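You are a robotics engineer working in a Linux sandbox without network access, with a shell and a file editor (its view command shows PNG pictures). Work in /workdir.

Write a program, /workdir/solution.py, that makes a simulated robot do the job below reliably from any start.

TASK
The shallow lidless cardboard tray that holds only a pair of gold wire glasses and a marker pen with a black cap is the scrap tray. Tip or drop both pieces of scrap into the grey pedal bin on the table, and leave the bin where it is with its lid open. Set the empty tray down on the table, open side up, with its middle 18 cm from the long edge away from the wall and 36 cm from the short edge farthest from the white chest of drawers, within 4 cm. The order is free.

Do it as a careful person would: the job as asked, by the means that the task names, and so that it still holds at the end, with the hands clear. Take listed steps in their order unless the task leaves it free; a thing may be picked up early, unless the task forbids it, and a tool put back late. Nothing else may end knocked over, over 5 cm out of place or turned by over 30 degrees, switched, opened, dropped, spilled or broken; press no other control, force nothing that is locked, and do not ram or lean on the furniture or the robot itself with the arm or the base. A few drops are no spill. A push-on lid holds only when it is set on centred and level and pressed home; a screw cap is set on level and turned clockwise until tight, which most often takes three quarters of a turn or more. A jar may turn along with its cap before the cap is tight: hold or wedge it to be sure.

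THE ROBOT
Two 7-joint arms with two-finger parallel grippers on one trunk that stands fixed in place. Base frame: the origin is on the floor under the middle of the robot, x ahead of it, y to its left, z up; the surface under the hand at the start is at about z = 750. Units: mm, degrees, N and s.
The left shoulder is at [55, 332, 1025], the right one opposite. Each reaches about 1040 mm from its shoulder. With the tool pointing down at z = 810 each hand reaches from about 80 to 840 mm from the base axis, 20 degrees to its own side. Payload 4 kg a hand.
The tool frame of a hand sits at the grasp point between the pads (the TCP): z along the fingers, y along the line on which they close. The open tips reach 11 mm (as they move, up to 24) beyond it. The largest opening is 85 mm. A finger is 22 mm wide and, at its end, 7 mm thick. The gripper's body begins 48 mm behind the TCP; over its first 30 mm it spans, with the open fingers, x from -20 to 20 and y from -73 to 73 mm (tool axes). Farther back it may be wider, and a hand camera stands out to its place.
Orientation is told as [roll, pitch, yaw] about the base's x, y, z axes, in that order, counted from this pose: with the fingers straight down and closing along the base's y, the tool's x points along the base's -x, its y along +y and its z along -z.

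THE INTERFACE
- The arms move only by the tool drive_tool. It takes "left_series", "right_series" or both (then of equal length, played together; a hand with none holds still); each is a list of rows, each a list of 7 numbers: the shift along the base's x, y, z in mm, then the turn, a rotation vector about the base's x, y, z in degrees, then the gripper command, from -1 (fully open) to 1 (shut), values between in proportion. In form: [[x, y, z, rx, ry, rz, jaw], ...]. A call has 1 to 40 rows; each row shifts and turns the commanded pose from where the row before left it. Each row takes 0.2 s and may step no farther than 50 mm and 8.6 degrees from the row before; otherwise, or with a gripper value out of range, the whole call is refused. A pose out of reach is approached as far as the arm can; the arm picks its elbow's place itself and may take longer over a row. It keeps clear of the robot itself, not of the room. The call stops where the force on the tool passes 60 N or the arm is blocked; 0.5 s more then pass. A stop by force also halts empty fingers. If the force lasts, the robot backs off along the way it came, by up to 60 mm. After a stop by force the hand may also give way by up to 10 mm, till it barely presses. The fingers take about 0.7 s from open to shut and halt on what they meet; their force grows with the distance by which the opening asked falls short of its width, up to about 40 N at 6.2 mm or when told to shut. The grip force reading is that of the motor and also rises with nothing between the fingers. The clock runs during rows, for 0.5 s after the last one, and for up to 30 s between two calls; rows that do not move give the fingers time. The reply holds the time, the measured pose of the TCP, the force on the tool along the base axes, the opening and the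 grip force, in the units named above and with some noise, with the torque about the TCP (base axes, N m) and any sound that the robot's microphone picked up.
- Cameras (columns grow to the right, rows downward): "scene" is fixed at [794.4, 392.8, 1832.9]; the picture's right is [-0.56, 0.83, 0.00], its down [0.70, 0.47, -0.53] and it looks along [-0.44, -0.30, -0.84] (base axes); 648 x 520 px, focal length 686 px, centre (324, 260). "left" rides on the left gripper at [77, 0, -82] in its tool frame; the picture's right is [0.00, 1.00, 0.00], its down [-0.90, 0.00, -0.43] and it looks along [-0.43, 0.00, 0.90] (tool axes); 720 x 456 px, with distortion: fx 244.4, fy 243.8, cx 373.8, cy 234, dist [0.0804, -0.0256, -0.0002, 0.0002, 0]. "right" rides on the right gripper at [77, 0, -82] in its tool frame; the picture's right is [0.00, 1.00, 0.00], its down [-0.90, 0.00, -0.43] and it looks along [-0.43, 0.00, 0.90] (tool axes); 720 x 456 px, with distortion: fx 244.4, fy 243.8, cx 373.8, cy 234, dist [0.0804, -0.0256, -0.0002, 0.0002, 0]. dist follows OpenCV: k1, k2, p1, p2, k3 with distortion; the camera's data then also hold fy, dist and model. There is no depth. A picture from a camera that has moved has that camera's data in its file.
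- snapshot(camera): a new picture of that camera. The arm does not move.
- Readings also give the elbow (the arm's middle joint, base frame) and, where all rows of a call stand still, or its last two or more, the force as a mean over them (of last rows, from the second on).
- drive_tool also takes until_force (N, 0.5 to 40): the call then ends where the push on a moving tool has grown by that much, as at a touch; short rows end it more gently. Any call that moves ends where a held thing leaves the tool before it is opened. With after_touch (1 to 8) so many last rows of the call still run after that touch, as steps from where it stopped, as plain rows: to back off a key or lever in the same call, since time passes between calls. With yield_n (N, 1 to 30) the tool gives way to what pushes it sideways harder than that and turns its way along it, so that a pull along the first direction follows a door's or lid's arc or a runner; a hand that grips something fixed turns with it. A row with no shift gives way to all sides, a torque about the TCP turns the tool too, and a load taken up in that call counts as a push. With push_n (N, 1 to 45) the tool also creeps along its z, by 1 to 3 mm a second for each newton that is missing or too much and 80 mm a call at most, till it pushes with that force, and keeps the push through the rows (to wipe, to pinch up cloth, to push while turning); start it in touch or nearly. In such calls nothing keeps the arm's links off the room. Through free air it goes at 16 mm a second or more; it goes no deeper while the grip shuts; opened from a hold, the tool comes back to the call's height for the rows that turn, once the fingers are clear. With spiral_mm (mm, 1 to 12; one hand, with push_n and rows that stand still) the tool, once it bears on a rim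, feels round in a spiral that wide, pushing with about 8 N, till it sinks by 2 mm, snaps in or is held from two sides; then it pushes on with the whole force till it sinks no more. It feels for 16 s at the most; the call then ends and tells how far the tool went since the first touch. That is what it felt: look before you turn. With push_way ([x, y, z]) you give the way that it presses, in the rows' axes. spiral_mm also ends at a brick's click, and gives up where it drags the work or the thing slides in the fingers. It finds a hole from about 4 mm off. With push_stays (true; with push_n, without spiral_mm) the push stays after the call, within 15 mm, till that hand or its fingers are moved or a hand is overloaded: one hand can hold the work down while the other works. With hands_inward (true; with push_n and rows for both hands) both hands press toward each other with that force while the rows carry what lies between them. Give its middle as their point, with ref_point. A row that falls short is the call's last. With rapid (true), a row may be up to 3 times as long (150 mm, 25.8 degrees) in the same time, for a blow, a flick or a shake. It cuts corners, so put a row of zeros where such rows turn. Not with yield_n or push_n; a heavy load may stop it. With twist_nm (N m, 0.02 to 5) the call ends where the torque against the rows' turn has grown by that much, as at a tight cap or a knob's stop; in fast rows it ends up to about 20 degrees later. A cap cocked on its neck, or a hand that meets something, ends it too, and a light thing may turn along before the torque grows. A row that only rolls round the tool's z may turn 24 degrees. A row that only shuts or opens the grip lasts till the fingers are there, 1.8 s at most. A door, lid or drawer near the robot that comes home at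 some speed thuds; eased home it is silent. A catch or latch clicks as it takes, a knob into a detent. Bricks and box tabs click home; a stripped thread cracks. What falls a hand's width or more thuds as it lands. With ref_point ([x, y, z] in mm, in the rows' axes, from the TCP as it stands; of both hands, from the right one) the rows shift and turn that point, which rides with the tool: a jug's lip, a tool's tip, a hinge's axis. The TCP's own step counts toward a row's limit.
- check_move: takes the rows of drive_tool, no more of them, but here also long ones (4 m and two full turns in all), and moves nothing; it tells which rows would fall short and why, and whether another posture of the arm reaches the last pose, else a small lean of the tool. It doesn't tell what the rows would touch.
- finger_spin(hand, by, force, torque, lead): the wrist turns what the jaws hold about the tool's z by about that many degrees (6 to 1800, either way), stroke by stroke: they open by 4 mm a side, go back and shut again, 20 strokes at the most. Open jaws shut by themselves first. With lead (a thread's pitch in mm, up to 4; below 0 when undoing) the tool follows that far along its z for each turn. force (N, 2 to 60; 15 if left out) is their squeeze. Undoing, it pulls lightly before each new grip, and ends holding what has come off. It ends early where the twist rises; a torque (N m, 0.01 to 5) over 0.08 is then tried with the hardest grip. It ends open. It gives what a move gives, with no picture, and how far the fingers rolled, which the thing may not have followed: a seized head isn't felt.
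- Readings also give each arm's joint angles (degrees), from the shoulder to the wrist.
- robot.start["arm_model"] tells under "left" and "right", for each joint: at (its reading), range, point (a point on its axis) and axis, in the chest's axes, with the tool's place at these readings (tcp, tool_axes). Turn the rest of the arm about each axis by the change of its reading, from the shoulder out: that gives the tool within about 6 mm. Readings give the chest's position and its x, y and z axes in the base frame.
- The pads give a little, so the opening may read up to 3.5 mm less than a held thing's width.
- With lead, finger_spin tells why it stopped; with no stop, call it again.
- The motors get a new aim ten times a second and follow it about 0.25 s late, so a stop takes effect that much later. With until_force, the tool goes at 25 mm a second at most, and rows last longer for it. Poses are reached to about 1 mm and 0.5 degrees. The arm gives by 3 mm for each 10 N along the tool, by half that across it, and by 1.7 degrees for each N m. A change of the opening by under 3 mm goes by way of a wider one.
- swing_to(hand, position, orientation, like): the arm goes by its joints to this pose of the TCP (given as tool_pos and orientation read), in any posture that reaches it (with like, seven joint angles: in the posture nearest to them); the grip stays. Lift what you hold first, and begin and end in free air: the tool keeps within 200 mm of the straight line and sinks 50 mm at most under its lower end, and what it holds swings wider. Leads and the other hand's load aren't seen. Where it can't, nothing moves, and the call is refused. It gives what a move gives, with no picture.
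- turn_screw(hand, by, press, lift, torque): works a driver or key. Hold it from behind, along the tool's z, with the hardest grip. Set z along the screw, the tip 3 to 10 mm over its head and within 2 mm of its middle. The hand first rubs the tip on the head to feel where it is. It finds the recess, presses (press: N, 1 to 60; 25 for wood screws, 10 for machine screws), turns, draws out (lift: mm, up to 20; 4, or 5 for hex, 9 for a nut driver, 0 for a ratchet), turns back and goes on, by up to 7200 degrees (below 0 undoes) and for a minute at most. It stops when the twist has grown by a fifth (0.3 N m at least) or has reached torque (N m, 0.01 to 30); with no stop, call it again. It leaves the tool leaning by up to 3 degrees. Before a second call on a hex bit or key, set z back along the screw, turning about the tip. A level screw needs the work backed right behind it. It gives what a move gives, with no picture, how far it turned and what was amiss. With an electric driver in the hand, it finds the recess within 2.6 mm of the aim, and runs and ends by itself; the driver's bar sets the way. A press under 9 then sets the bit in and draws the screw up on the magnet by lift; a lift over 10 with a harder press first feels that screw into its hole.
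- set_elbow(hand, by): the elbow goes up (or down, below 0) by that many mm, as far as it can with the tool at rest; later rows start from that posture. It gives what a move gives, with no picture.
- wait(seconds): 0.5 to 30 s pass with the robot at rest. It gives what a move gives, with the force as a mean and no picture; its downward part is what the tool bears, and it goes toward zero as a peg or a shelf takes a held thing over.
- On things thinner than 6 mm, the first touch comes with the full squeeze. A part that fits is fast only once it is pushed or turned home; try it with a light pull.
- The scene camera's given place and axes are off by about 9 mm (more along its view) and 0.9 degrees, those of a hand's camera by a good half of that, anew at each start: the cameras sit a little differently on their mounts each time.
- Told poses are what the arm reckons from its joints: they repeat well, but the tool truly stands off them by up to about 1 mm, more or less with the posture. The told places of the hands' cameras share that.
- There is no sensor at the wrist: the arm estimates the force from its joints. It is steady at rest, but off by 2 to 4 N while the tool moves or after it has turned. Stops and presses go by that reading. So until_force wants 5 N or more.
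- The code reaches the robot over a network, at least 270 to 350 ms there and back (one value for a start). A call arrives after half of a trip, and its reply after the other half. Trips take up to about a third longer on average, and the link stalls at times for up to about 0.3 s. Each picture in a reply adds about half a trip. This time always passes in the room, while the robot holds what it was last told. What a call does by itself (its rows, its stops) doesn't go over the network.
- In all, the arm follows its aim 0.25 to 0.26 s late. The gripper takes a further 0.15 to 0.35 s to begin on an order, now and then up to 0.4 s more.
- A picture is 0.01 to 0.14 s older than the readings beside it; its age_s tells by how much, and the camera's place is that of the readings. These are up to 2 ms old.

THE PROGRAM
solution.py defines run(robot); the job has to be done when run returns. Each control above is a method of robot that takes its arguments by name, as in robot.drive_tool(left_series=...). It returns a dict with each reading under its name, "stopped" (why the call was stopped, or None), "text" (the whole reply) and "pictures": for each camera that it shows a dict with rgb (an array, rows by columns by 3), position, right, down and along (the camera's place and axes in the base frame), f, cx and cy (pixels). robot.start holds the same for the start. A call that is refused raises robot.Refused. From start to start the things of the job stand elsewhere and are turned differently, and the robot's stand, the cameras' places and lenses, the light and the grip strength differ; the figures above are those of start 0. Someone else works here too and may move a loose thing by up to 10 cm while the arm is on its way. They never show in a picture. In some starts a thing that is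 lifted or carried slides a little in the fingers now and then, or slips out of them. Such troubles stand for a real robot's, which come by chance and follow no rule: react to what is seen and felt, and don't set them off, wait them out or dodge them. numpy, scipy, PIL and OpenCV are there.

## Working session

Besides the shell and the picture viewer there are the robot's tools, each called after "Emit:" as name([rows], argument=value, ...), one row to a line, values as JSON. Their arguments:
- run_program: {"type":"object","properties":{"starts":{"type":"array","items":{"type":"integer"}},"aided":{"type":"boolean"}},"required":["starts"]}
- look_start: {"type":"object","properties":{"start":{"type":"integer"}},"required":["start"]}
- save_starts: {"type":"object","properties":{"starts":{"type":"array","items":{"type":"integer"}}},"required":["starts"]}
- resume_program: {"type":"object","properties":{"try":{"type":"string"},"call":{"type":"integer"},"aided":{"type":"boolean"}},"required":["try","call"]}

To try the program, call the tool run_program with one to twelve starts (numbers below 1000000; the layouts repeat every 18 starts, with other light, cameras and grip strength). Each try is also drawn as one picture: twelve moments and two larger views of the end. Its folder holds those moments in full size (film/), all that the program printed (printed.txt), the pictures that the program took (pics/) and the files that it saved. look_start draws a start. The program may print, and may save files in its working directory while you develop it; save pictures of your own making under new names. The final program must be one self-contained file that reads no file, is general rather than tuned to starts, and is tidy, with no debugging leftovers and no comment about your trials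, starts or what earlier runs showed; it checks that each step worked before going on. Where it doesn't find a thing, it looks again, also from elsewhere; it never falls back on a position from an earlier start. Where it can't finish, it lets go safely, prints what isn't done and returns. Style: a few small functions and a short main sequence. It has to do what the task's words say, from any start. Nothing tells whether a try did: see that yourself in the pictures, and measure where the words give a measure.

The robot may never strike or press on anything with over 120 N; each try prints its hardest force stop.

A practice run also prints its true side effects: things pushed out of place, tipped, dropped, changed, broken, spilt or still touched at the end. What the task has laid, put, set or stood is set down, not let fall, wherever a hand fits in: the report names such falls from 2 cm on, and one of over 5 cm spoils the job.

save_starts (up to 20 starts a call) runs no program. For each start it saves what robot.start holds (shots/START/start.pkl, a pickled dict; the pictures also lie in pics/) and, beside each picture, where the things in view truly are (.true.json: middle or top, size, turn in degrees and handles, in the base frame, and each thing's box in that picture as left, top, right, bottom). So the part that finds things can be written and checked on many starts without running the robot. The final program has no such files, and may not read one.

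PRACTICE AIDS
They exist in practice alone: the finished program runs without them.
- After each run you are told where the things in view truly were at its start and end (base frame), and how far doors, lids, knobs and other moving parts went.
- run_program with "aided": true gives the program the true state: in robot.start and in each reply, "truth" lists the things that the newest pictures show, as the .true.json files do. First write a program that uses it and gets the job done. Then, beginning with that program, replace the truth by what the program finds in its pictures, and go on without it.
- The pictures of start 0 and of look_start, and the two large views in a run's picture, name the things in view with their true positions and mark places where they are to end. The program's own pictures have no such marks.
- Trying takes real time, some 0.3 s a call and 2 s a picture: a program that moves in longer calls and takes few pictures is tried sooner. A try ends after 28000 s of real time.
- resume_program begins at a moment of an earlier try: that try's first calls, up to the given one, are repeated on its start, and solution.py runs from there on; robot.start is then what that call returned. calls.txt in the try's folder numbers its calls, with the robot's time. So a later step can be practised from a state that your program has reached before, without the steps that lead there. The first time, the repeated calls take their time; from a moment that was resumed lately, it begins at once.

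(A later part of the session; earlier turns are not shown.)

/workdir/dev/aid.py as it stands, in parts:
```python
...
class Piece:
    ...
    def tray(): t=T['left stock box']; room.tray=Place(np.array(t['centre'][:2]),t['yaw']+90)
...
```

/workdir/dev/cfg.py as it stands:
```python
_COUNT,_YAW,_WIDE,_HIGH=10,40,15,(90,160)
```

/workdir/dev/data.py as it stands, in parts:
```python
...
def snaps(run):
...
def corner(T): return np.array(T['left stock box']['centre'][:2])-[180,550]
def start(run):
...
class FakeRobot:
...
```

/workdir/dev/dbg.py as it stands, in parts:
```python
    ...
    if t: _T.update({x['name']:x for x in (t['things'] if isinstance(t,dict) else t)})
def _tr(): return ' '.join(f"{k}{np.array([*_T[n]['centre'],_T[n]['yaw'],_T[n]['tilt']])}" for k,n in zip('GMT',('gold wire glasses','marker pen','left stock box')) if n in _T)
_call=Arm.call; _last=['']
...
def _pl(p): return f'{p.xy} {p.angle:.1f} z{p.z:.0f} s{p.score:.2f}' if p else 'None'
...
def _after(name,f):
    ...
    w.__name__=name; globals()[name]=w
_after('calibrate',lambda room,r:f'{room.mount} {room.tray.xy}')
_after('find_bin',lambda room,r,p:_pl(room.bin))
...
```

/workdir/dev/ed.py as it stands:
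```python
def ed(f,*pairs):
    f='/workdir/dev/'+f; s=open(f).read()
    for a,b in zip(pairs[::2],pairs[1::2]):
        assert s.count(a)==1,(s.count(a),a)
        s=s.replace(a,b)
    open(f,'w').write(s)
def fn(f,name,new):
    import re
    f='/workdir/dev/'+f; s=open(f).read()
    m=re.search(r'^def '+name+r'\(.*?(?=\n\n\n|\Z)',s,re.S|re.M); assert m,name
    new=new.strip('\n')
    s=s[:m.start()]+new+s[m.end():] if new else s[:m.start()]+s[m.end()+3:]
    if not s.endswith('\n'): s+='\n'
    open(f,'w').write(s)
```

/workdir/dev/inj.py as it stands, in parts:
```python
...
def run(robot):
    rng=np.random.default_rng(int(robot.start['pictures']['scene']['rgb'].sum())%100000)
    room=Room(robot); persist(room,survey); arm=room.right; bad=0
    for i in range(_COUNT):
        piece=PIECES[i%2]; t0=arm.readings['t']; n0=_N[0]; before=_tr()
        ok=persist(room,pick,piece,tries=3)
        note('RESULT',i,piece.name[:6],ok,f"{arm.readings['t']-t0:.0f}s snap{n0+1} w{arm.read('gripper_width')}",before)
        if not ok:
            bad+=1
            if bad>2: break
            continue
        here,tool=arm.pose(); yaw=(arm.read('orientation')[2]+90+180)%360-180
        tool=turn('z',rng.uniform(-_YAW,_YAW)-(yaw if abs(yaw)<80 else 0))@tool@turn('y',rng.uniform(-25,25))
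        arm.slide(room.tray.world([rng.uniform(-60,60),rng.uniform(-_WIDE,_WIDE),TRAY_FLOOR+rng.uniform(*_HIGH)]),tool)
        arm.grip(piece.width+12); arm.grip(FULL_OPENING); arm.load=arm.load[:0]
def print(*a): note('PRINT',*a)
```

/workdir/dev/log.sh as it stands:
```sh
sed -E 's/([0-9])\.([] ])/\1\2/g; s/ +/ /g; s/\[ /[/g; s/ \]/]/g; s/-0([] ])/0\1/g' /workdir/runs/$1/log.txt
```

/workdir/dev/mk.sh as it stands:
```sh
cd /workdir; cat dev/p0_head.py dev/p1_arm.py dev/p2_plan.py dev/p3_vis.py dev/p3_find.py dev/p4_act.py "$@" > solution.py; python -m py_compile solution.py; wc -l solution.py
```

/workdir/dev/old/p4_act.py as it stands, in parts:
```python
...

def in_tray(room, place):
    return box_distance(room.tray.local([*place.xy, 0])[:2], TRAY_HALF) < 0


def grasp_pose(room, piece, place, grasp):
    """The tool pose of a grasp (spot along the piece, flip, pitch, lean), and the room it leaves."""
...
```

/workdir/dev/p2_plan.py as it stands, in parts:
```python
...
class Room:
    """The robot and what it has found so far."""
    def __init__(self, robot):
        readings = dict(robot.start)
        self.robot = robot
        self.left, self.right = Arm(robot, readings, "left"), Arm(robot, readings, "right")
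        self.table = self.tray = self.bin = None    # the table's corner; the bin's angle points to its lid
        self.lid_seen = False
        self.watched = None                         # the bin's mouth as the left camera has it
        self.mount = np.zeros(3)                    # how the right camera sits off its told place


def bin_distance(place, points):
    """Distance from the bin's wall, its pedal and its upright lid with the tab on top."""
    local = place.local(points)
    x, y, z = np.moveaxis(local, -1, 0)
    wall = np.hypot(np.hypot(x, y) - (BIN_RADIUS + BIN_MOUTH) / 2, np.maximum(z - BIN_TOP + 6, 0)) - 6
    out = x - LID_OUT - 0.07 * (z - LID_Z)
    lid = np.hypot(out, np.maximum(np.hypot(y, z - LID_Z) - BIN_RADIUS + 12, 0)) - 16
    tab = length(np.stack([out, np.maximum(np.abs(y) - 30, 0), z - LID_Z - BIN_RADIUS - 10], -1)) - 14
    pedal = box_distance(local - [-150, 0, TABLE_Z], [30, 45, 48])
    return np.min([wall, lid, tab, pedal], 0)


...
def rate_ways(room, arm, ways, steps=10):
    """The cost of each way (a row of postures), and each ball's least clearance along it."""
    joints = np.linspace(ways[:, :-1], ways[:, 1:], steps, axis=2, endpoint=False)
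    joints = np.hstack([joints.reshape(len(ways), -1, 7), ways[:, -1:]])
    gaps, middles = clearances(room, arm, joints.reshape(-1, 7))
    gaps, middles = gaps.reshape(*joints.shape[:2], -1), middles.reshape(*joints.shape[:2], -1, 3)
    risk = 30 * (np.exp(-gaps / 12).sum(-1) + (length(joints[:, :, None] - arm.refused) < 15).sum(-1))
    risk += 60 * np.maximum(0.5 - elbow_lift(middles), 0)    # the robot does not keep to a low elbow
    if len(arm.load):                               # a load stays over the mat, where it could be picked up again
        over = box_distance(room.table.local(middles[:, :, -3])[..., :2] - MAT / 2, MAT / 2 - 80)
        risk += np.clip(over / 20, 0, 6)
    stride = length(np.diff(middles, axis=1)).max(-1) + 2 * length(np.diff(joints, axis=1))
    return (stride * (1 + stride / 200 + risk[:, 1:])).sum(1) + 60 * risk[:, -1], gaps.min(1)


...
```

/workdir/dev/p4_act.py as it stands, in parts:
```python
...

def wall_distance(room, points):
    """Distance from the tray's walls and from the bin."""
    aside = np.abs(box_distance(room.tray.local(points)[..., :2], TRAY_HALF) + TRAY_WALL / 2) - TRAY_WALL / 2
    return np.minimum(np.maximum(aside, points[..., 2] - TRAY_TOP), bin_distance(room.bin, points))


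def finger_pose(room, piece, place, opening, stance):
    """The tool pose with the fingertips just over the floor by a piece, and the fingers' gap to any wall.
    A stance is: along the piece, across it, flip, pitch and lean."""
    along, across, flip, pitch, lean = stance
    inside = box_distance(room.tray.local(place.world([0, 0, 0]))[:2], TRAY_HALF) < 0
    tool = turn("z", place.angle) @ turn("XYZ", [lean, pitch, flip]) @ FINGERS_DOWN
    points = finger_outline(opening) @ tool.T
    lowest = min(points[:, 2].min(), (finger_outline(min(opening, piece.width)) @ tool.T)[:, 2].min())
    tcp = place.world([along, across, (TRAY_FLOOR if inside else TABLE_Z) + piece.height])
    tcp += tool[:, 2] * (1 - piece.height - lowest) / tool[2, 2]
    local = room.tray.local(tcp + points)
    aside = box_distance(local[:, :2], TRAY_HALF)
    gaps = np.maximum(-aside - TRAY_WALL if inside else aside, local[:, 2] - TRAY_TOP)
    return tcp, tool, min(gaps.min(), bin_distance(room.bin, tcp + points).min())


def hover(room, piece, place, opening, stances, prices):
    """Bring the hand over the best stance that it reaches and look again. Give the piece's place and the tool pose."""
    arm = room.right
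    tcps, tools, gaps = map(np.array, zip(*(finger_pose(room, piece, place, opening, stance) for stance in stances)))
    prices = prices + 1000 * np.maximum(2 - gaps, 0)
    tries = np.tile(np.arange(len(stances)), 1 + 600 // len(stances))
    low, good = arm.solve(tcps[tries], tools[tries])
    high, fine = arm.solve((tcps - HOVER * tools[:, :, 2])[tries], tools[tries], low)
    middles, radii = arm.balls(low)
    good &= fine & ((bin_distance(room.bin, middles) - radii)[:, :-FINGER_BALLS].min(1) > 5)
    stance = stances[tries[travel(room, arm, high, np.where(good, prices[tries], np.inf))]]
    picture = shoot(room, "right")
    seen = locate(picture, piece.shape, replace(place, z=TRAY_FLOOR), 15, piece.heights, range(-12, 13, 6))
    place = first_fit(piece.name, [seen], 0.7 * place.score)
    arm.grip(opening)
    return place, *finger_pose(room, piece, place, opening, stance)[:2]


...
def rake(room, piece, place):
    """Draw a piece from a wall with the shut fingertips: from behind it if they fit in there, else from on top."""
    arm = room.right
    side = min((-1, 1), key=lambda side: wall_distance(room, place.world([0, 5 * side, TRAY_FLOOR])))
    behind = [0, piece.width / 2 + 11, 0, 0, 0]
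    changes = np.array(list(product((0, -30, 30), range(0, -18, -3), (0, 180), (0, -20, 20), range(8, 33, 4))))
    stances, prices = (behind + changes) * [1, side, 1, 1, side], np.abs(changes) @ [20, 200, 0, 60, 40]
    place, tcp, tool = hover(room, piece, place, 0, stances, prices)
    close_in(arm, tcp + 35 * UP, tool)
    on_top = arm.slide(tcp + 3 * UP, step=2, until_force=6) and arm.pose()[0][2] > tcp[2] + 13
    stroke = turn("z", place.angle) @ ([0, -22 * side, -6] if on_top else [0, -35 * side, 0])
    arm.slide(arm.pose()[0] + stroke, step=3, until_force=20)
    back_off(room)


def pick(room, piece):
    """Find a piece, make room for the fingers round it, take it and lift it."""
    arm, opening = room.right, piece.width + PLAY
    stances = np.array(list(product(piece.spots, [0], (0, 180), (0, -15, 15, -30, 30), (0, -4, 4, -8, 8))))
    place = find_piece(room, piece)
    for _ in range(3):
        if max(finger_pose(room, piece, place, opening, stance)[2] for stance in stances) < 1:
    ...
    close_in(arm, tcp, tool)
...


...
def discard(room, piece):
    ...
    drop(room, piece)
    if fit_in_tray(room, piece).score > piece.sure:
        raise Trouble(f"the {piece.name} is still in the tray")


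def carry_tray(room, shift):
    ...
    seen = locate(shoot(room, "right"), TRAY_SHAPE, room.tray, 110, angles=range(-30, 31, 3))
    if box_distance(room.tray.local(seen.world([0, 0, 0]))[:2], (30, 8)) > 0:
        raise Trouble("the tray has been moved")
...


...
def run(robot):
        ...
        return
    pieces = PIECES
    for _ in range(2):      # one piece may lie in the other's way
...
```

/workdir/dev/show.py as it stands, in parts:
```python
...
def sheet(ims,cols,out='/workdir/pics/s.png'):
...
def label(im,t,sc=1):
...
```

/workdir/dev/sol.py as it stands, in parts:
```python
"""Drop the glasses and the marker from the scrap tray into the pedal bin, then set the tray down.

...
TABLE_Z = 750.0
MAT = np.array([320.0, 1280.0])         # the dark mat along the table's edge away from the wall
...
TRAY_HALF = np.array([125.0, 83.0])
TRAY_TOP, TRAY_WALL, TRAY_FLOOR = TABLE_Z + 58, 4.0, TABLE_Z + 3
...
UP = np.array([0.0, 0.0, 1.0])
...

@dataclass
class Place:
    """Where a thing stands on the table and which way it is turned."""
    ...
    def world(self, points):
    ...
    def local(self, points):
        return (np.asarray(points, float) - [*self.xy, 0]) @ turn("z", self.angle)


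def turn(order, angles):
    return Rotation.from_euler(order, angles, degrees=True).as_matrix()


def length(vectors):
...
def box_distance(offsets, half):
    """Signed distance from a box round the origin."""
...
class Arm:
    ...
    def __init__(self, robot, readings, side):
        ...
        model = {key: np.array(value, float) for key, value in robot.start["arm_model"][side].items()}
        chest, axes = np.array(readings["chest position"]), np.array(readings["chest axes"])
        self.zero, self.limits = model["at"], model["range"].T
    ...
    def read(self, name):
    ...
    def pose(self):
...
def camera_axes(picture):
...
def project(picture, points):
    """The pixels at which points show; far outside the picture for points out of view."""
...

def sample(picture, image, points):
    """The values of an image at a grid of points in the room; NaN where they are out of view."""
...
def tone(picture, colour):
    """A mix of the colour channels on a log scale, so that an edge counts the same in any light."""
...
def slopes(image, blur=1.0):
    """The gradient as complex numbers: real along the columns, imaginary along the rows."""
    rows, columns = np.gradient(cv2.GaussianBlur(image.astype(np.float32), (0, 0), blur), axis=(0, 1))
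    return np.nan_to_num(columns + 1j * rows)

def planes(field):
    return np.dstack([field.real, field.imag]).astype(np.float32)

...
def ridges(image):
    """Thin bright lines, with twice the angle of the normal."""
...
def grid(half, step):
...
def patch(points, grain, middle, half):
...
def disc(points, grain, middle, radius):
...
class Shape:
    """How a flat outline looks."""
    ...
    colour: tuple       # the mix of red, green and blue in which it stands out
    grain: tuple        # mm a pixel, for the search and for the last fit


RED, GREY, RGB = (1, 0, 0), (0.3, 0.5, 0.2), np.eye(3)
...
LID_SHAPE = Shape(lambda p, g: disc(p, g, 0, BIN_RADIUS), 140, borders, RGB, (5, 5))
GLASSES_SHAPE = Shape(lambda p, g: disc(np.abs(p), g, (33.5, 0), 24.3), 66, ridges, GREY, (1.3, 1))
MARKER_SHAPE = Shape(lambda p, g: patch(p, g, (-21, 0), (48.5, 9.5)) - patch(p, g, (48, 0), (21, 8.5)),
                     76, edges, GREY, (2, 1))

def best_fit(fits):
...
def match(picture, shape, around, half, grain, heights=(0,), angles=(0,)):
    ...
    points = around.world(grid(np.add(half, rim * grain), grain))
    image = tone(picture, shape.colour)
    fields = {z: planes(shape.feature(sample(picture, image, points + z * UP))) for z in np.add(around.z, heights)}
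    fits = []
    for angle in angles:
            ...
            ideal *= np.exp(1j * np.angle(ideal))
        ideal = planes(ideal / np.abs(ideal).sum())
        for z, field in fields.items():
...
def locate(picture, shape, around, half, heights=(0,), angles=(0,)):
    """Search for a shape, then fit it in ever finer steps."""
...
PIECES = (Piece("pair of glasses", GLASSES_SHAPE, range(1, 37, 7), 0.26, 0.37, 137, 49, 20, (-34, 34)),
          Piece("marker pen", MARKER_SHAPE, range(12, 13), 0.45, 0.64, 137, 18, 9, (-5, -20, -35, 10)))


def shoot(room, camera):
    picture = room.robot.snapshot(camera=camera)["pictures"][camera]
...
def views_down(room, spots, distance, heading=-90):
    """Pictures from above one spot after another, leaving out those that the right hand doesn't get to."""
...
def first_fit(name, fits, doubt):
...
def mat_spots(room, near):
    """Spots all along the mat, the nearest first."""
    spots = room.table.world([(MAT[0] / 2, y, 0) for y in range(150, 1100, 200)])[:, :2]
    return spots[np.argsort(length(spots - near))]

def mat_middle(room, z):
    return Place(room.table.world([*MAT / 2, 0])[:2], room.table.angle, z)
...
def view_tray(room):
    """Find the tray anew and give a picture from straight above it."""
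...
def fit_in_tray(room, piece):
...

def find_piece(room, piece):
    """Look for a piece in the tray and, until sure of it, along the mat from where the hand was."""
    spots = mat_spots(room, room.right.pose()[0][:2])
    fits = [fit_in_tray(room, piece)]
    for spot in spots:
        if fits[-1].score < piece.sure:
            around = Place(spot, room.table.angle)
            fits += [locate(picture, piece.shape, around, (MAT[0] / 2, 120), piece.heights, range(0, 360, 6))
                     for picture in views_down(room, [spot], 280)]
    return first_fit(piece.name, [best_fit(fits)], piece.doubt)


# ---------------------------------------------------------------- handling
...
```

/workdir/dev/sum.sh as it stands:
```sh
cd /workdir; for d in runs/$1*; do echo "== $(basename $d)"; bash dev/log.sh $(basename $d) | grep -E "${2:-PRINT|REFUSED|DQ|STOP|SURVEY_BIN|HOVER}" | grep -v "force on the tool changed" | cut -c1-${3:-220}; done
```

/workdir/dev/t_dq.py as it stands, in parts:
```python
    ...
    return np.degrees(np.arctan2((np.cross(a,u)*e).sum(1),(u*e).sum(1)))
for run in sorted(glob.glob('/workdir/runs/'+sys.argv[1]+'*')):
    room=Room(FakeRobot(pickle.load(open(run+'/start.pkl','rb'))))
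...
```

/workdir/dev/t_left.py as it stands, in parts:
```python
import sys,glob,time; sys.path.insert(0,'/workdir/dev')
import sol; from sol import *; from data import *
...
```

```bash
cd /workdir; bash dev/sum.sh 013 "REFUSED|DQ|PRINT|RESULT|HOVER open 0" 160
```

```text
== 013_start126
RESULT 0 pair o True 32s snap12 w47.7 G[417 -52 766 -90 5] M[575 -64 762 -93 90] T[480 -50 779 -90 0]
HOVER open 0 [0 -14 180 0 -20] gap 3.3
PRINT pick: the fingers met something on the way down
PRINT pick: the fingers met something on the way down
PRINT pick: the fingers met something on the way down
RESULT 1 marker False 102s snap14 w33.9 G[527 -46 766 -81 5] M[581 -48 762 -107 90] T[487 -31 779 -91 0]
PRINT pick: the fingers met something on the way down
PRINT pick: the fingers met something on the way down
PRINT pick: the fingers met something on the way down
RESULT 2 pair o False 66s snap22 w65.3 G[512 -43 766 -88 5] M[544 -47 762 -96 90] T[487 -31 779 -91 0]
PRINT pick: the fingers met something on the way down
PRINT pick: the fingers met something on the way down
PRINT pick: the fingers met something on the way down
RESULT 3 marker False 64s snap28 w33.6 G[511 -43 766 -88 5] M[545 -47 762 -96 90] T[487 -31 779 -91 0]
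== 013_start127
RESULT 0 pair o True 32s snap12 w48.1 G[417 -2 766 -90 5] M[575 -14 762 -93 90] T[480 0 779 -90 0]
HOVER open 0 [0 -11 180 0 -16] gap 2.0
RESULT 1 marker True 59s snap14 w18.1 G[490 9 766 -66 5] M[575 -14 762 -102 90] T[480 0 779 -90 0]
RESULT 2 pair o True 24s snap18 w47.5 G[450 -3 766 -83 5] M[559 2 762 -176 90] T[479 1 779 -90 0]
RESULT 3 marker True 23s snap20 w18.1 G[483 8 776 -40 73] M[559 2 762 -176 90] T[480 1 779 -90 0]
PRINT pick: the fingers met something on the way down
PRINT pick: the fingers met something on the way down
PRINT pick: the fingers met something on the way down
RESULT 4 pair o False 68s snap22 w65.1 G[486 10 766 -61 5] M[493 -16 780 158 83] T[480 1 779 -90 0]
PRINT pick: the fingers met something on the way down
PRINT pick: the fingers met something on the way down
PRINT pick: the fingers met something on the way down
RESULT 5 marker False 75s snap28 w34.0 G[491 19 766 -45 5] M[507 -7 779 174 83] T[480 1 779 -90 0]
 sw r 423 [346 -39 1511] [-56 18 171] F [1 1 1] w 85.3 DQ[-26 1 -28 0 2 -1 0][-67 0 -77 42 -47 96 -33] 
PRINT pick: the fingers met something on the way down
PRINT pick: the fingers met something on the way down
PRINT pick: the fingers met something on the way down
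RESULT 6 pair o False 164s snap34 w65.1 G[491 20 766 -45 5] M[507 -7 779 174 83] T[480 1 779 -90 0]
== 013_start128
RESULT 0 pair o True 33s snap14 w48.0 G[617 -152 766 -90 5] M[775 -164 762 -93 90] T[680 -150 779 -90 0]
HOVER open 0 [0 -14 180 0 -20] gap 2.6
RESULT 1 marker True 61s snap16 w18.0 G[652 -126 773 -134 59] M[775 -164 762 -97 90] T[680 -150 779 -90 0]
PRINT pick: the pair of glasses is not to be seen
RESULT 2 pair o True 111s snap20 w49.2 G[642 -119 766 -141 5] M[678 -130 787 27 66] T[680 -150 779 -90 0]
RESULT 3 marker True 27s snap32 w18.0 G[700 -128 766 -133 5] M[755 -138 762 -28 90] T[680 -150 779 -90 0]
RESULT 4 pair o True 35s snap34 w47.6 G[636 -133 766 -105 5] M[701 -129 788 -105 65] T[679 -149 779 -90 0]
RESULT 5 marker True 31s snap36 w17.6 G[688 -206 772 2 47] M[699 -130 788 -106 65] T[679 -149 779 -90 0]
HOVER open 0 [0 -20 0 0 -16] gap -8.2
PRINT pick: the fingers met something on the way down
HOVER open 0 [30 -20 0 0 -16] gap -7.3
PRINT pick: the fingers met something on the way down
HOVER open 0 [0 -20 0 0 -16] gap -8.3
PRINT pick: the fingers met something on the way down
RESULT 6 pair o False 91s snap38 w0.0 G[687 -201 766 1 5] M[671 -128 787 -60 66] T[679 -149 779 -90 0]
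RESULT 7 marker True 30s snap44 w18.0 G[688 -206 766 1 5] M[672 -134 787 -58 67] T[680 -154 779 -90 0]
HOVER open 0 [0 -20 0 0 -16] gap -8.8
PRINT pick: the fingers met something on the way down
HOVER open 0 [30 -20 180 0 -16] gap -5.5
PRINT pick: the fingers met something on the way down
HOVER open 0 [30 -20 180 0 -16] gap -5.1
PRINT pick: the fingers met something on the way down
RESULT 8 pair o False 98s snap46 w0.0 G[688 -208 766 1 4] M[746 -147 772 20 99] T[680 -154 779 -90 0]
RESULT 9 marker True 35s snap52 w18.0 G[690 -212 766 1 4] M[748 -151 772 21 99] T[681 -158 779 -90 0]
== 013_start130
RESULT 0 pair o True 33s snap13 w48.0 G[417 -52 766 -90 5] M[575 -64 762 -93 90] T[480 -50 779 -90 0]
HOVER open 0 [0 -14 180 0 -20] gap 2.4
RESULT 1 marker True 60s snap15 w18.0 G[433 -42 766 -112 5] M[575 -64 762 -95 90] T[480 -50 779 -90 0]
PRINT pick: the fingers met something on the way down
PRINT pick: the fingers met something on the way down
PRINT pick: the fingers met something on the way down
RESULT 2 pair o False 83s snap19 w65.2 G[433 -42 766 -112 5] M[474 -63 762 -18 90] T[480 -50 779 -90 0]
RESULT 3 marker True 27s snap25 w18.0 G[430 -42 766 -109 5] M[478 -66 762 -21 90] T[480 -50 779 -90 0]
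RESULT 4 pair o True 29s snap27 w48.8 G[426 -40 766 -107 5] M[374 -65 762 -89 90] T[480 -50 779 -90 0]
HOVER open 0 [0 5 180 0 20] gap 0.3
HOVER open 0 [0 17 180 0 16] gap 2.0
PRINT pick: the fingers met something on the way down
PRINT pick: the fingers met something on the way down
PRINT pick: the fingers met something on the way down
RESULT 5 marker False 132s snap29 w34.4 G[416 -72 784 -113 87] M[374 -65 762 -66 90] T[480 -50 779 -90 0]
PRINT pick: the pair of glasses is not to be seen
PRINT pick: the pair of glasses is not to be seen
PRINT pick: the pair of glasses is not to be seen
RESULT 6 pair o False 191s snap39 w85.2 G[446 -71 784 -92 76] M[423 -63 762 -85 90] T[481 -50 779 -90 0]
```

```bash
cd /workdir; cat > dev/t_edge.py <<'E'
import sys,glob; sys.path.insert(0,'/workdir/dev')
from sol import *; from data import *; from show import *
ED=Shape(lambda p,g: patch(p,14,0,(52,7)),66,ridges,GREY,(1.3,1))
EL=Shape(lambda p,g: disc(np.abs(p)*[1,2.2],1.5*g,(33.5,0),24.3),66,ridges,GREY,(1.3,1))
ims=[]
for run,k in (('013_start130',39),('013_start130',29),('013_start128',20),('013_start127',28),('013_start128',38),('012_start109',18),('012_start108',26),('012_start110',28),('013_start126',22)):
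    s=snaps(run)[k-1]; p=s['pic']; tr=Place(**s['tray']); fl=replace(tr,z=TRAY_FLOOR); im=p['rgb'][:,:,::-1].copy(); txt=''
    for sh,h,c in ((GLASSES_SHAPE,range(1,37,7),(0,255,0)),(ED,(20,),(255,0,0)),(EL,(20,),(0,0,255))):
        f=locate(p,sh,fl,TRAY_HALF-12,h,range(0,180,6)); txt+=f' {f.score:.2f}'
        a,b=project(p,f.world([(-58,0,f.z),(58,0,f.z)])).astype(int); cv2.line(im,a,b,c,1)
    ims.append(label(im[50:280,220:530],f'{run[9:]}/{k}'+txt,1.3))
sheet(ims,3)
E
python dev/t_edge.py
```

```text
(no output)
```

View /workdir/pics/s.png

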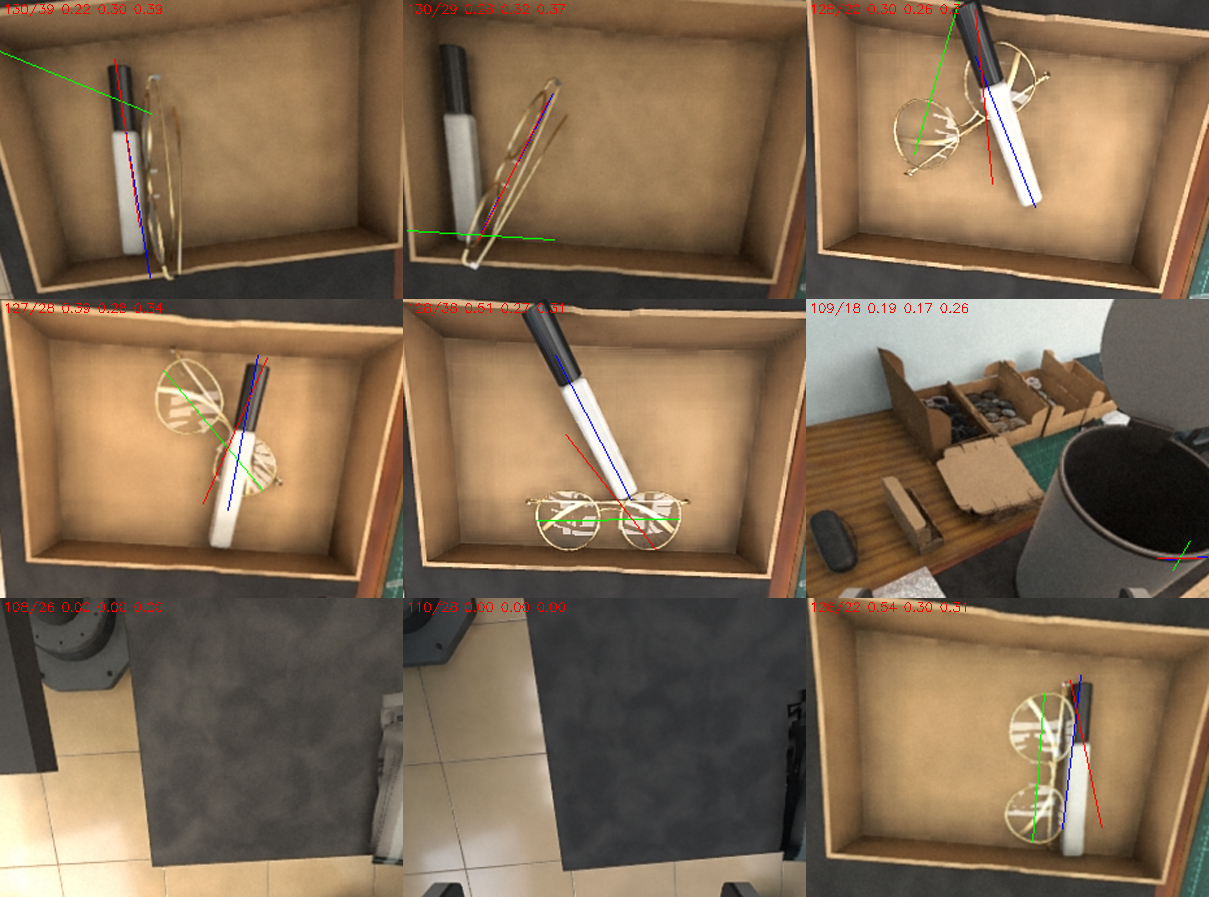

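```bash
cd /workdir/dev && python - <<'E'
from ed import *
ed('p0_head.py','''        return (np.asarray(points, float) - [*self.xy, 0]) @ turn("z", self.angle)
''','''        return (np.asarray(points, float) - [*self.xy, 0]) @ turn("z", self.angle)

    def beyond(self, points, half):
        """How far points lie outside a rectangle round this place, as seen from above."""
        return box_distance(self.local(points)[..., :2], half)
''')
ed('p3_vis.py','''def sample(''','''def pixel_rays(picture):
    """The column and row of each pixel of a hand's camera, and the way it looks."""
    pixels = np.dstack(np.indices(picture["rgb"].shape[:2], float)[::-1])
    flat = (pixels - [picture["cx"], picture["cy"]]) / [picture["f"], picture["fy"]]
    flat = cv2.undistortPoints(flat.reshape(-1, 1, 2), np.eye(3), np.array(picture["dist"])).reshape(flat.shape)
    return pixels, flat @ camera_axes(picture)[:2] + picture["along"]


def sample(''','''    grain: tuple        # mm a pixel, for the search and for the last fit
''','''    grain: tuple        # mm a pixel, for the search and for the last fit
    sure: float = 1.0   # the share of the outline that has to show for a score of 1
''','66, ridges, GREY, (1.3, 1))\n','''66, ridges, GREY, (1.3, 1), 0.33)
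ON_EDGE_SHAPE = Shape(lambda p, g: patch(p, 14, 0, (52, 7)), 66, ridges, GREY, (1.3, 1), 0.2)
''','76, edges, GREY, (2, 1))','76, edges, GREY, (2, 1), 0.6)','ideal / np.abs(ideal).sum())','ideal / np.abs(ideal).sum() / shape.sure)')
s=open('p3_find.py').read()
a=s.index('@dataclass\nclass Piece'); b=s.index('def shoot')
s=s[:a]+'''@dataclass(eq=False)
class Piece:
    """A piece of scrap; its x runs along it."""
    name: str
    shapes: tuple       # how it may look, the usual way first
    heights: range      # at which its outline may show, over what it lies on
    length: float
    width: float
    height: float       # of its widest part
    spots: tuple        # where along it the fingers may take it

    @property
    def half(self):
        return np.array([self.length, self.width]) / 2


MARKER = Piece("marker pen", (MARKER_SHAPE,), range(12, 13), 137, 18, 9, (-5, 10, -20, -35, -50, 40))
GLASSES = Piece("pair of glasses", (GLASSES_SHAPE, ON_EDGE_SHAPE), range(1, 37, 7), 137, 49, 20, (-34, 34))


'''+s[b:]
open('p3_find.py','w').write(s)
fn('p3_find.py','fit_in_tray','''
def neighbours(room, piece):
    return [(other, place) for other, place in room.in_tray.items() if other is not piece and place.score > 1]


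def blank(room, piece, picture):
    """The picture without what might pass for a piece: fingers, the tray's rim, other pieces, all beyond the mat."""
    def beyond(place, z, half):
        return place.beyond(picture["position"] + rays * (z - picture["position"][2]) / rays[..., 2:], half)

    pixels, rays = pixel_rays(picture)
    rim = beyond(room.tray, TRAY_TOP, TRAY_HALF - TRAY_WALL / 2)
    clutter = (pixels[..., 1] > picture["cy"] + 30) & (np.abs(pixels[..., 0] - picture["cx"]) > 60)
    clutter |= (np.abs(rim) < 5) | (rim > 0) & (beyond(mat_middle(room), TABLE_Z, MAT / 2) > -5)
    for other, place in neighbours(room, piece):
        clutter |= other is MARKER and beyond(place, place.z, other.half) < 4
    return {**picture, "rgb": np.where(clutter[..., None], np.float32(np.nan), picture["rgb"])}


def fit_piece(room, piece, picture, around, half, angles=range(0, 360, 6)):
    picture, fits = blank(room, piece, picture), []
    for shape in piece.shapes:
        fits.append(locate(picture, shape, replace(around, z=TRAY_FLOOR), half, piece.heights, angles))
        if fits[-1].score > 1:
            break
    return best_fit(fits)


def look_in_tray(room):
    """Note the best fit of each piece in the tray."""
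    picture, room.in_tray = view_tray(room), {}
    for piece in (MARKER, GLASSES):
        room.in_tray[piece] = fit_piece(room, piece, picture, room.tray, TRAY_HALF)
''')
fn('p3_find.py','find_piece','''
def find_piece(room, piece):
    """Look for a piece in the tray and, until sure of it, along the mat from where the hand was."""
    spots = mat_spots(room, room.right.pose()[0][:2])
    look_in_tray(room)
    fits = [room.in_tray[piece]]
    for spot in spots:
        if fits[-1].score < 1:
            fits += [fit_piece(room, piece, picture, Place(spot, room.table.angle), (MAT[0] / 2, 100))
                     for picture in views_down(room, [spot], 280)]
    return first_fit(piece.name, [best_fit(fits)], 0.75)
''')
ed('p3_find.py','range(150, 1100, 200)','range(100, 1100, 150)','def mat_middle(room, z):','def mat_middle(room, z=TABLE_Z):')
ed('p2_plan.py','''        self.lid_seen = False
''','''        self.lid_seen = False
        self.in_tray = {}                           # each piece's best fit at the last look into the tray
''')
fn('p4_act.py','wall_distance','''
def free_room(room, piece, place, points):
    """How far points near a piece are from the tray's walls, the bin and the other piece."""
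    aside = room.tray.beyond(points, TRAY_HALF)
    gaps = [np.maximum(-aside - TRAY_WALL if in_tray(room, place) else aside, points[..., 2] - TRAY_TOP),
            bin_distance(room.bin, points)]
    gaps += [np.maximum(at.beyond(points, other.half), points[..., 2] - TRAY_FLOOR - other.height - 9)
             for other, at in neighbours(room, piece)]
    return np.min(gaps)
''')
ed('p4_act.py','def free_room(','''def in_tray(room, place):
    return room.tray.beyond(place.world([0, 0, 0]), TRAY_HALF) < 0


def free_room(''','''    inside = box_distance(room.tray.local(place.world([0, 0, 0]))[:2], TRAY_HALF) < 0
''','','(TRAY_FLOOR if inside else TABLE_Z)','(TRAY_FLOOR if in_tray(room, place) else TABLE_Z)','''    local = room.tray.local(tcp + points)
    aside = box_distance(local[:, :2], TRAY_HALF)
    gaps = np.maximum(-aside - TRAY_WALL if inside else aside, local[:, 2] - TRAY_TOP)
    return tcp, tool, min(gaps.min(), bin_distance(room.bin, tcp + points).min())
''','''    return tcp, tool, free_room(room, piece, place, tcp + points)
''',"and the fingers' gap to any wall.","and the room that the fingers have.",'''    picture = shoot(room, "right")
    seen = locate(picture, piece.shape, replace(place, z=TRAY_FLOOR), 15, piece.heights, range(-12, 13, 6))
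    place = first_fit(piece.name, [seen], 0.7 * place.score)
''','''    seen = fit_piece(room, piece, shoot(room, "right"), place, 15, range(-12, 13, 6))
    place = first_fit(piece.name, [seen], 0.65 * min(place.score, 1.5))
''','side = min((-1, 1), key=lambda side: wall_distance(room, place.world([0, 5 * side, TRAY_FLOOR])))',
'side = min((-1, 1), key=lambda side: free_room(room, piece, place, place.world([0, 20 * side, TRAY_FLOOR])))',
'''    behind = [0, piece.width / 2 + 11, 0, 0, 0]
    changes = np.array(list(product((0, -30, 30), range(0, -18, -3), (0, 180), (0, -20, 20), range(8, 33, 4))))
    stances, prices = (behind + changes) * [1, side, 1, 1, side], np.abs(changes) @ [20, 200, 0, 60, 40]
    place, tcp, tool = hover(room, piece, place, 0, stances, prices)
''','''    behind = np.linspace(0, piece.width / 2 + 11, 8)
    stances = np.array(list(product((0, -34, 34), side * behind, (0, 180), (0, -20, 20), side * np.arange(0, 31, 5))))
    place, tcp, tool = hover(room, piece, place, 0, stances, np.abs(stances) @ [20, -200, 0, 60, 40])
''','''    if fit_in_tray(room, piece).score > piece.sure:
''','''    look_in_tray(room)
    if room.in_tray[piece].score > 1:
''','box_distance(room.tray.local(seen.world([0, 0, 0]))[:2], (30, 8)) > 0','room.tray.beyond(seen.world([0, 0, 0]), (30, 8)) > 0','pieces = PIECES','pieces = [GLASSES, MARKER]')
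ed('p2_plan.py','''        over = box_distance(room.table.local(middles[:, :, -3])[..., :2] - MAT / 2, MAT / 2 - 80)
        risk += np.clip(over / 20, 0, 6)
''','''        risk += np.clip(mat_middle(room).beyond(middles[:, :, -3], MAT / 2 - 80) / 20, 0, 6)
''','def bin_distance(','''def mat_middle(room, z=TABLE_Z):
    return Place(room.table.world([*MAT / 2, 0])[:2], room.table.angle, z)


def bin_distance(''')
fn('p3_find.py','mat_middle','')
ed('inj.py','PIECES[i%2]','(GLASSES,MARKER)[i%2]')
ed('dbg.py',"_after('calibrate'","_after('fit_piece',lambda room,r,pc,*a:pc.name[:6]+' '+_pl(r))\n_after('calibrate'")
E
cd ..; bash dev/mk.sh && python dev/undef.py | grep -v "unused local"; cp solution.py dev/sol.py
cat > dev/t_pc2.py <<'E'
import sys,glob,time; sys.path.insert(0,'/workdir/dev')
from sol import *; from data import *
from multiprocessing import Pool
cv2.setNumThreads(1)
def do(run):
    d,T=start(run); room=Room(FakeRobot(d)); room.table=Place(corner(T),0); out=[]; last=None
    for s in snaps(run):
        p=s['pic']
        if 'right' not in s['name'] or not 1005<p['position'][2]<1040: continue
        T=s['T']; t=T['left stock box']; room.tray=Place(np.array(t['centre'][:2]),t['yaw']+90); room.in_tray={}
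        spot=p['position'][:2]; tray=length(spot-room.tray.xy)<50
        key=(tuple(np.round(spot/50)),*(tuple(np.round(np.array(T[n]['centre'])/15)) for n in('marker pen','gold wire glasses')))
        if key==last: continue
        last=key
        around,half=(room.tray,TRAY_HALF) if tray else (Place(spot,0),(160,100))
        for pc,n in((MARKER,'marker pen'),(GLASSES,'gold wire glasses')):
            b=blank(room,pc,p)
            for i,sh in enumerate(pc.shapes):
                f=locate(b,sh,replace(around,z=TRAY_FLOOR),half,pc.heights,range(0,360 if pc is MARKER else 180,6))
                if i==0: room.in_tray[pc]=f
                c=np.array(T[n]['centre']); there=around.beyond(c,half)<0 and c[2]<850 and length(c[:2]-T['pedal bin']['centre'][:2])>120
                out.append((n[:4]+str(i),run[:3]+'_'+run[9:]+'/'+s['name'][4:6],tray,there,length(f.xy-c[:2]),f.score,T[n]['tilt']))
    return out
runs=[r.split('/')[-1] for a in sys.argv[1:] for r in sorted(glob.glob('/workdir/runs/'+a+'*'))]
R=sum(Pool(2).map(do,runs),[])
for k in('mark0','gold0','gold1'):
  for tray in(True,False):
    r=[x for x in R if x[0]==k and x[2]==tray]; f=lambda L:' '.join(f'{x[1]}:{x[5]:.2f}(e{x[4]:.0f},t{x[6]:.0f})' for x in L)
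    if k=='gold0': pos=[x for x in r if x[3] and not 40<x[6]<140]
    elif k=='gold1': pos=[x for x in r if x[3] and 40<x[6]<140]
    else: pos=[x for x in r if x[3]]
    print(k,'tray' if tray else 'mat',len(pos),'low',f(sorted(pos,key=lambda x:x[5])[:4]),'| off',f([x for x in pos if x[4]>15][:6]))
    print('    false',f(sorted([x for x in r if not x[3] and x[4]>90],key=lambda x:-x[5])[:4]))
E
time python dev/t_pc2.py 012 013 011_start10[0-4]
```

```text
945 solution.py
unused globals {'run'}
long lines []
mark0 tray 73 low 013_128/28:1.07(e7,t66) 013_128/21:1.09(e7,t66) 013_128/34:1.11(e9,t65) 013_128/36:1.12(e10,t65) | off 
    false 012_112/43:0.50(e520,t90) 012_112/39:0.49(e337,t90) 011_101/23:0.48(e429,t90) 012_109/29:0.43(e458,t90)
mark0 mat 0 low  | off 
    false 013_127/39:0.64(e375,t83) 013_128/30:0.64(e199,t66) 013_128/22:0.61(e199,t66) 013_130/42:0.55(e276,t90)
gold0 tray 43 low 013_128/21:0.53(e57,t5) 013_127/44:0.66(e71,t5) 013_128/26:0.69(e59,t5) 013_127/41:0.70(e16,t5) | off 013_127/32:0.78(e66,t5) 013_127/34:0.88(e28,t5) 013_127/35:0.80(e28,t5) 013_127/41:0.70(e16,t5) 013_127/44:0.66(e71,t5) 013_128/20:0.73(e59,t5)
    false 012_112/35:0.47(e366,t59) 011_101/17:0.47(e349,t5) 011_103/23:0.44(e257,t59) 012_108/21:0.42(e266,t5)
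gold0 mat 1 low 013_127/37:0.84(e13,t5) | off 
    false 013_128/30:0.76(e196,t5) 013_128/22:0.72(e194,t5) 013_130/54:0.55(e305,t76) 013_127/39:0.49(e353,t5)
gold1 tray 12 low 013_130/33:0.69(e106,t88) 013_127/20:1.04(e11,t73) 013_130/51:1.05(e16,t76) 013_130/45:1.05(e16,t76) | off 013_130/31:1.21(e26,t92) 013_130/33:0.69(e106,t88) 013_130/40:1.18(e18,t76) 013_130/45:1.05(e16,t76) 013_130/51:1.05(e16,t76)
    false 011_101/17:0.98(e334,t5) 012_112/35:0.95(e359,t59) 012_112/39:0.81(e364,t59) 012_112/33:0.78(e374,t59)
gold1 mat 0 low  | off 
    false 013_130/54:0.95(e292,t76) 013_130/48:0.91(e291,t76) 013_130/43:0.88(e437,t76) 013_130/42:0.86(e290,t76)
real	3m22.823s
user	6m36.425s
sys	0m4.122s
```

```bash
cd /workdir; cat > dev/t_edge.py <<'E'
import sys,glob; sys.path.insert(0,'/workdir/dev')
from sol import *; from data import *; from show import *
ims=[]
for a in sys.argv[1:]:
    run=a[:4]+'start'+a[4:].split('/')[0]; k=int(a.split('/')[1])
    d,T=start(run); room=Room(FakeRobot(d)); room.table=Place(corner(T),0)
    s=snaps(run)[k-1]; p=s['pic']; t=s['T']['left stock box']; room.tray=Place(np.array(t['centre'][:2]),t['yaw']+90)
    spot=p['position'][:2]; around,half=(room.tray,TRAY_HALF) if length(spot-room.tray.xy)<50 else (Place(spot,0),(160,100))
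    room.in_tray={}; room.in_tray[MARKER]=fit_piece(room,MARKER,p,around,half)
    b=blank(room,GLASSES,p); f=locate(b,ON_EDGE_SHAPE,replace(around,z=TRAY_FLOOR),half,GLASSES.heights,range(0,180,6))
    pts=around.world(grid((170,120),1))+f.z*UP; im=np.nan_to_num(sample(b,b['rgb'],pts))[:,:,::-1].astype(np.uint8).copy()
    u,v=(around.local(f.world([(-58,0,0),(58,0,0)]))[:,:2]+[170,120]).astype(int); cv2.circle(im,u,3,(255,0,0),-1); cv2.circle(im,v,3,(255,0,0),-1)
    r=np.abs(ON_EDGE_SHAPE.feature(sample(b,tone(b,ON_EDGE_SHAPE.colour),pts)))
    ims+=[label(im,f'{a} {f.score:.2f}',.85),label(np.dstack([255*r]*3),'',.85)]
sheet(ims,4)
E
python dev/t_edge.py 011_101/17 012_112/35 013_130/54 013_130/51 013_127/20 013_130/31
```

```text
(no output)
```

View /workdir/pics/s.png

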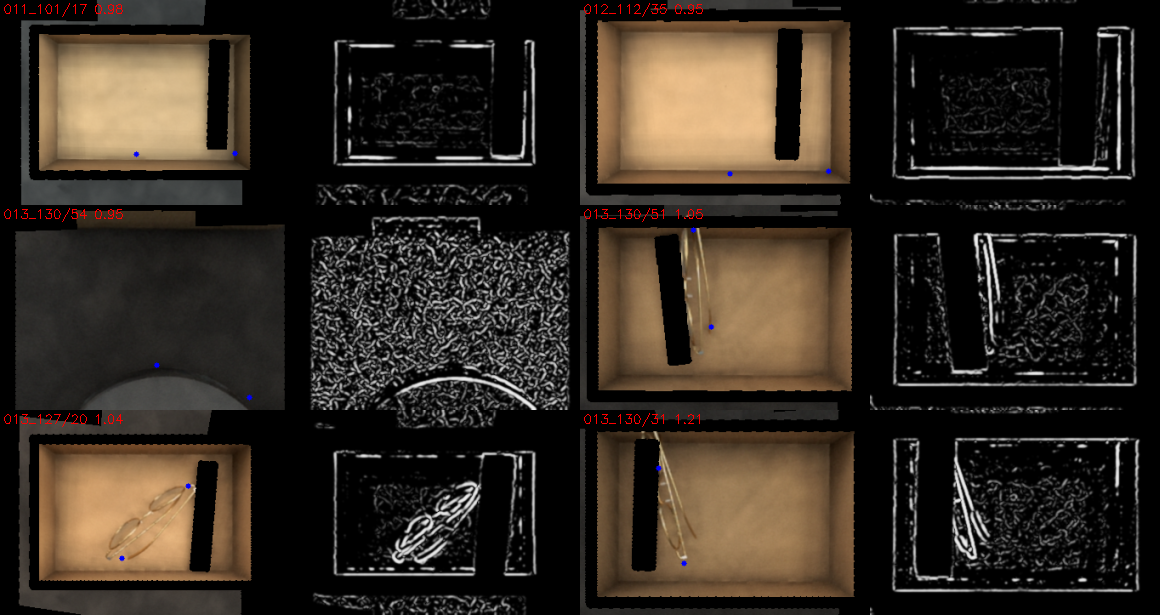

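```bash
cd /workdir/dev && python - <<'E'
from ed import *
ed('p3_vis.py','''    image = tone(picture, shape.colour)
    fields = {z: planes(shape.feature(sample(picture, image, points + z * UP))) for z in np.add(around.z, heights)}
''','''    image, wanted = tone(picture, shape.colour), picture.get("wanted", np.ones(picture["rgb"].shape[:2]))
    fields = {z: planes(shape.feature(sample(picture, image, points + z * UP)) * sample(picture, wanted, points + z * UP))
              for z in np.add(around.z, heights)}
''','return np.nan_to_num(columns + 1j * rows)','return columns + 1j * rows','return np.dstack([field.real, field.imag]).astype(np.float32)','return np.nan_to_num(np.dstack([field.real, field.imag])).astype(np.float32)')
ed('p3_find.py','''"rgb": np.where(clutter[..., None], np.float32(np.nan), picture["rgb"])}''','"wanted": ~clutter}')
E
cd ..; bash dev/mk.sh; cp solution.py dev/sol.py
cat > dev/t_pc3.py <<'E'
import sys,glob,time,warnings; sys.path.insert(0,'/workdir/dev')
from sol import *; from data import *
from multiprocessing import Pool
cv2.setNumThreads(1)
def mk(k,t,h):
    def wires(image):
        slope=slopes(image,0.9); down,across=np.gradient(slope); bend=across+1j*down
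        s=np.maximum(np.abs(bend)-k*np.abs(slope)-t,0)
        return np.exp(1j*np.angle(bend))*np.sign(across.real+down.imag)*s/np.hypot(s,h)
    return wires
P=ON_EDGE_SHAPE.paint
V={'ridges':ON_EDGE_SHAPE,'w1':replace(ON_EDGE_SHAPE,feature=mk(.5,0,.03)),'w2':replace(ON_EDGE_SHAPE,feature=mk(.5,.006,.015)),'w3':replace(ON_EDGE_SHAPE,feature=mk(1,.003,.01)),'wide':replace(ON_EDGE_SHAPE,paint=lambda p,g:patch(p,20,0,(50,10))),'half':replace(ON_EDGE_SHAPE,feature=lambda i:ridges(i/4))}
def do(run):
    d,T=start(run); room=Room(FakeRobot(d)); room.table=Place(corner(T),0); out=[]; seen=set()
    for s in snaps(run):
        p=s['pic']
        if 'right' not in s['name'] or not 1005<p['position'][2]<1040: continue
        T=s['T']; t=T['left stock box']; room.tray=Place(np.array(t['centre'][:2]),t['yaw']+90); room.in_tray={}
        spot=p['position'][:2]; tray=length(spot-room.tray.xy)<50
        key=(tuple(np.round(spot/150)),*(tuple(np.round(np.array(T[n]['centre'])/15)) for n in('marker pen','gold wire glasses')))
        if key in seen: continue
        seen.add(key)
        around,half=(room.tray,TRAY_HALF) if tray else (Place(spot,0),(160,100))
        G=T['gold wire glasses']; c=np.array(G['centre']); out_=around.beyond(c,half)>70 or length(c[:2]-T['pedal bin']['centre'][:2])<120
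        pos=around.beyond(c,half)<0 and not out_ and 40<G['tilt']<140
        if not(pos or out_): continue
        room.in_tray[MARKER]=fit_piece(room,MARKER,p,room.tray,TRAY_HALF); b=blank(room,GLASSES,p)
        for n,sh in V.items():
            f=locate(b,sh,replace(around,z=TRAY_FLOOR),half,(22,),range(0,180,6))
            out.append((n,run[:3]+'_'+run[9:]+'/'+s['name'][4:6],tray,pos,length(f.xy-c[:2]),f.score))
    return out
runs=[r.split('/')[-1] for a in sys.argv[1:] for r in sorted(glob.glob('/workdir/runs/'+a+'*'))]
R=sum(Pool(2).map(do,runs),[])
for k in V:
    r=[x for x in R if x[0]==k]
    print(k,'true',' '.join(f'{x[5]:.2f}(e{x[4]:.0f})' for x in r if x[3]),*(' | '+' '.join(f'{x[1]}:{x[5]:.2f}' for x in sorted([x for x in r if not x[3] and x[2]==t],key=lambda x:-x[5])[:2]) for t in(True,False)))
E
time python dev/t_pc3.py 012 013 011_start10[0-4]
```

```text
946 solution.py
ridges true 1.02(e16) 1.02(e6) 1.07(e2) 1.25(e6) 1.53(e4) 1.32(e19) 1.01(e14)  | 012_112/35:0.75 011_100/17:0.69  | 013_130/43:0.96 013_128/24:0.90
w1 true 0.52(e13) 0.58(e3) 0.64(e3) 0.69(e6) 1.17(e2) 0.97(e20) 0.80(e26)  | 012_112/31:0.53 012_112/35:0.52  | 013_130/43:0.76 013_128/24:0.64
w2 true 0.49(e12) 0.60(e3) 0.66(e3) 0.72(e6) 1.26(e2) 1.05(e20) 0.86(e27)  | 012_112/31:0.59 012_112/35:0.56  | 013_130/43:0.80 013_128/24:0.67
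w3 true 0.35(e12) 0.42(e3) 0.44(e3) 0.45(e6) 0.81(e2) 0.71(e19) 0.59(e26)  | 012_112/35:0.40 012_109/29:0.39  | 013_130/43:0.51 013_128/24:0.43
wide true 0.80(e19) 0.88(e8) 0.91(e4) 1.11(e7) 1.08(e7) 0.96(e18) 0.68(e20)  | 012_112/35:0.61 012_112/31:0.54  | 013_130/43:0.72 013_128/24:0.68
half true 0.56(e21) 0.55(e10) 0.63(e5) 0.80(e6) 1.19(e3) 1.02(e20) 0.79(e13)  | 012_112/31:0.43 011_101/17:0.38  | 013_130/43:0.63 013_128/24:0.62/workdir/dev/sol.py:384: RuntimeWarning: invalid value encountered in divide
  return slope / np.hypot(np.abs(slope), 0.04)
/workdir/dev/sol.py:384: RuntimeWarning: invalid value encountered in divide
  return slope / np.hypot(np.abs(slope), 0.04)
/workdir/dev/sol.py:399: RuntimeWarning: invalid value encountered in divide
  field = np.exp(1j * np.angle(bend)) * strength / np.hypot(strength, 0.025)
/workdir/dev/sol.py:399: RuntimeWarning: invalid value encountered in divide
  field = np.exp(1j * np.angle(bend)) * strength / np.hypot(strength, 0.025)
/workdir/dev/t_pc3.py:9: RuntimeWarning: invalid value encountered in divide
  return np.exp(1j*np.angle(bend))*np.sign(across.real+down.imag)*s/np.hypot(s,h)
/workdir/dev/t_pc3.py:9: RuntimeWarning: invalid value encountered in divide
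  return np.exp(1j*np.angle(bend))*np.sign(across.real+down.imag)*s/np.hypot(s,h)

real	1m20.348s
user	2m18.910s
sys	0m2.231s
```

```bash
cd /workdir/dev && python - <<'E'
from ed import *
ed('p3_vis.py','return columns + 1j * rows','return np.nan_to_num(columns + 1j * rows)','''    fields = {z: planes(shape.feature(sample(picture, image, points + z * UP)) * sample(picture, wanted, points + z * UP))
              for z in np.add(around.z, heights)}
    fits = []
''','''    fields, fits = {}, []
    for z in np.add(around.z, heights):
        level = points + z * UP
        fields[z] = planes(shape.feature(sample(picture, image, level)) * sample(picture, wanted, level))
''')
ed('inj.py','rng.uniform(-_WIDE,_WIDE)','rng.uniform(*_WIDE)')
E
cd ..; echo "_COUNT,_YAW,_WIDE,_HIGH=10,50,(-220,10),(200,480)" > dev/cfg.py; bash dev/mk.sh dev/dbg.py dev/inj.py dev/cfg.py
```

```text
1014 solution.py
```

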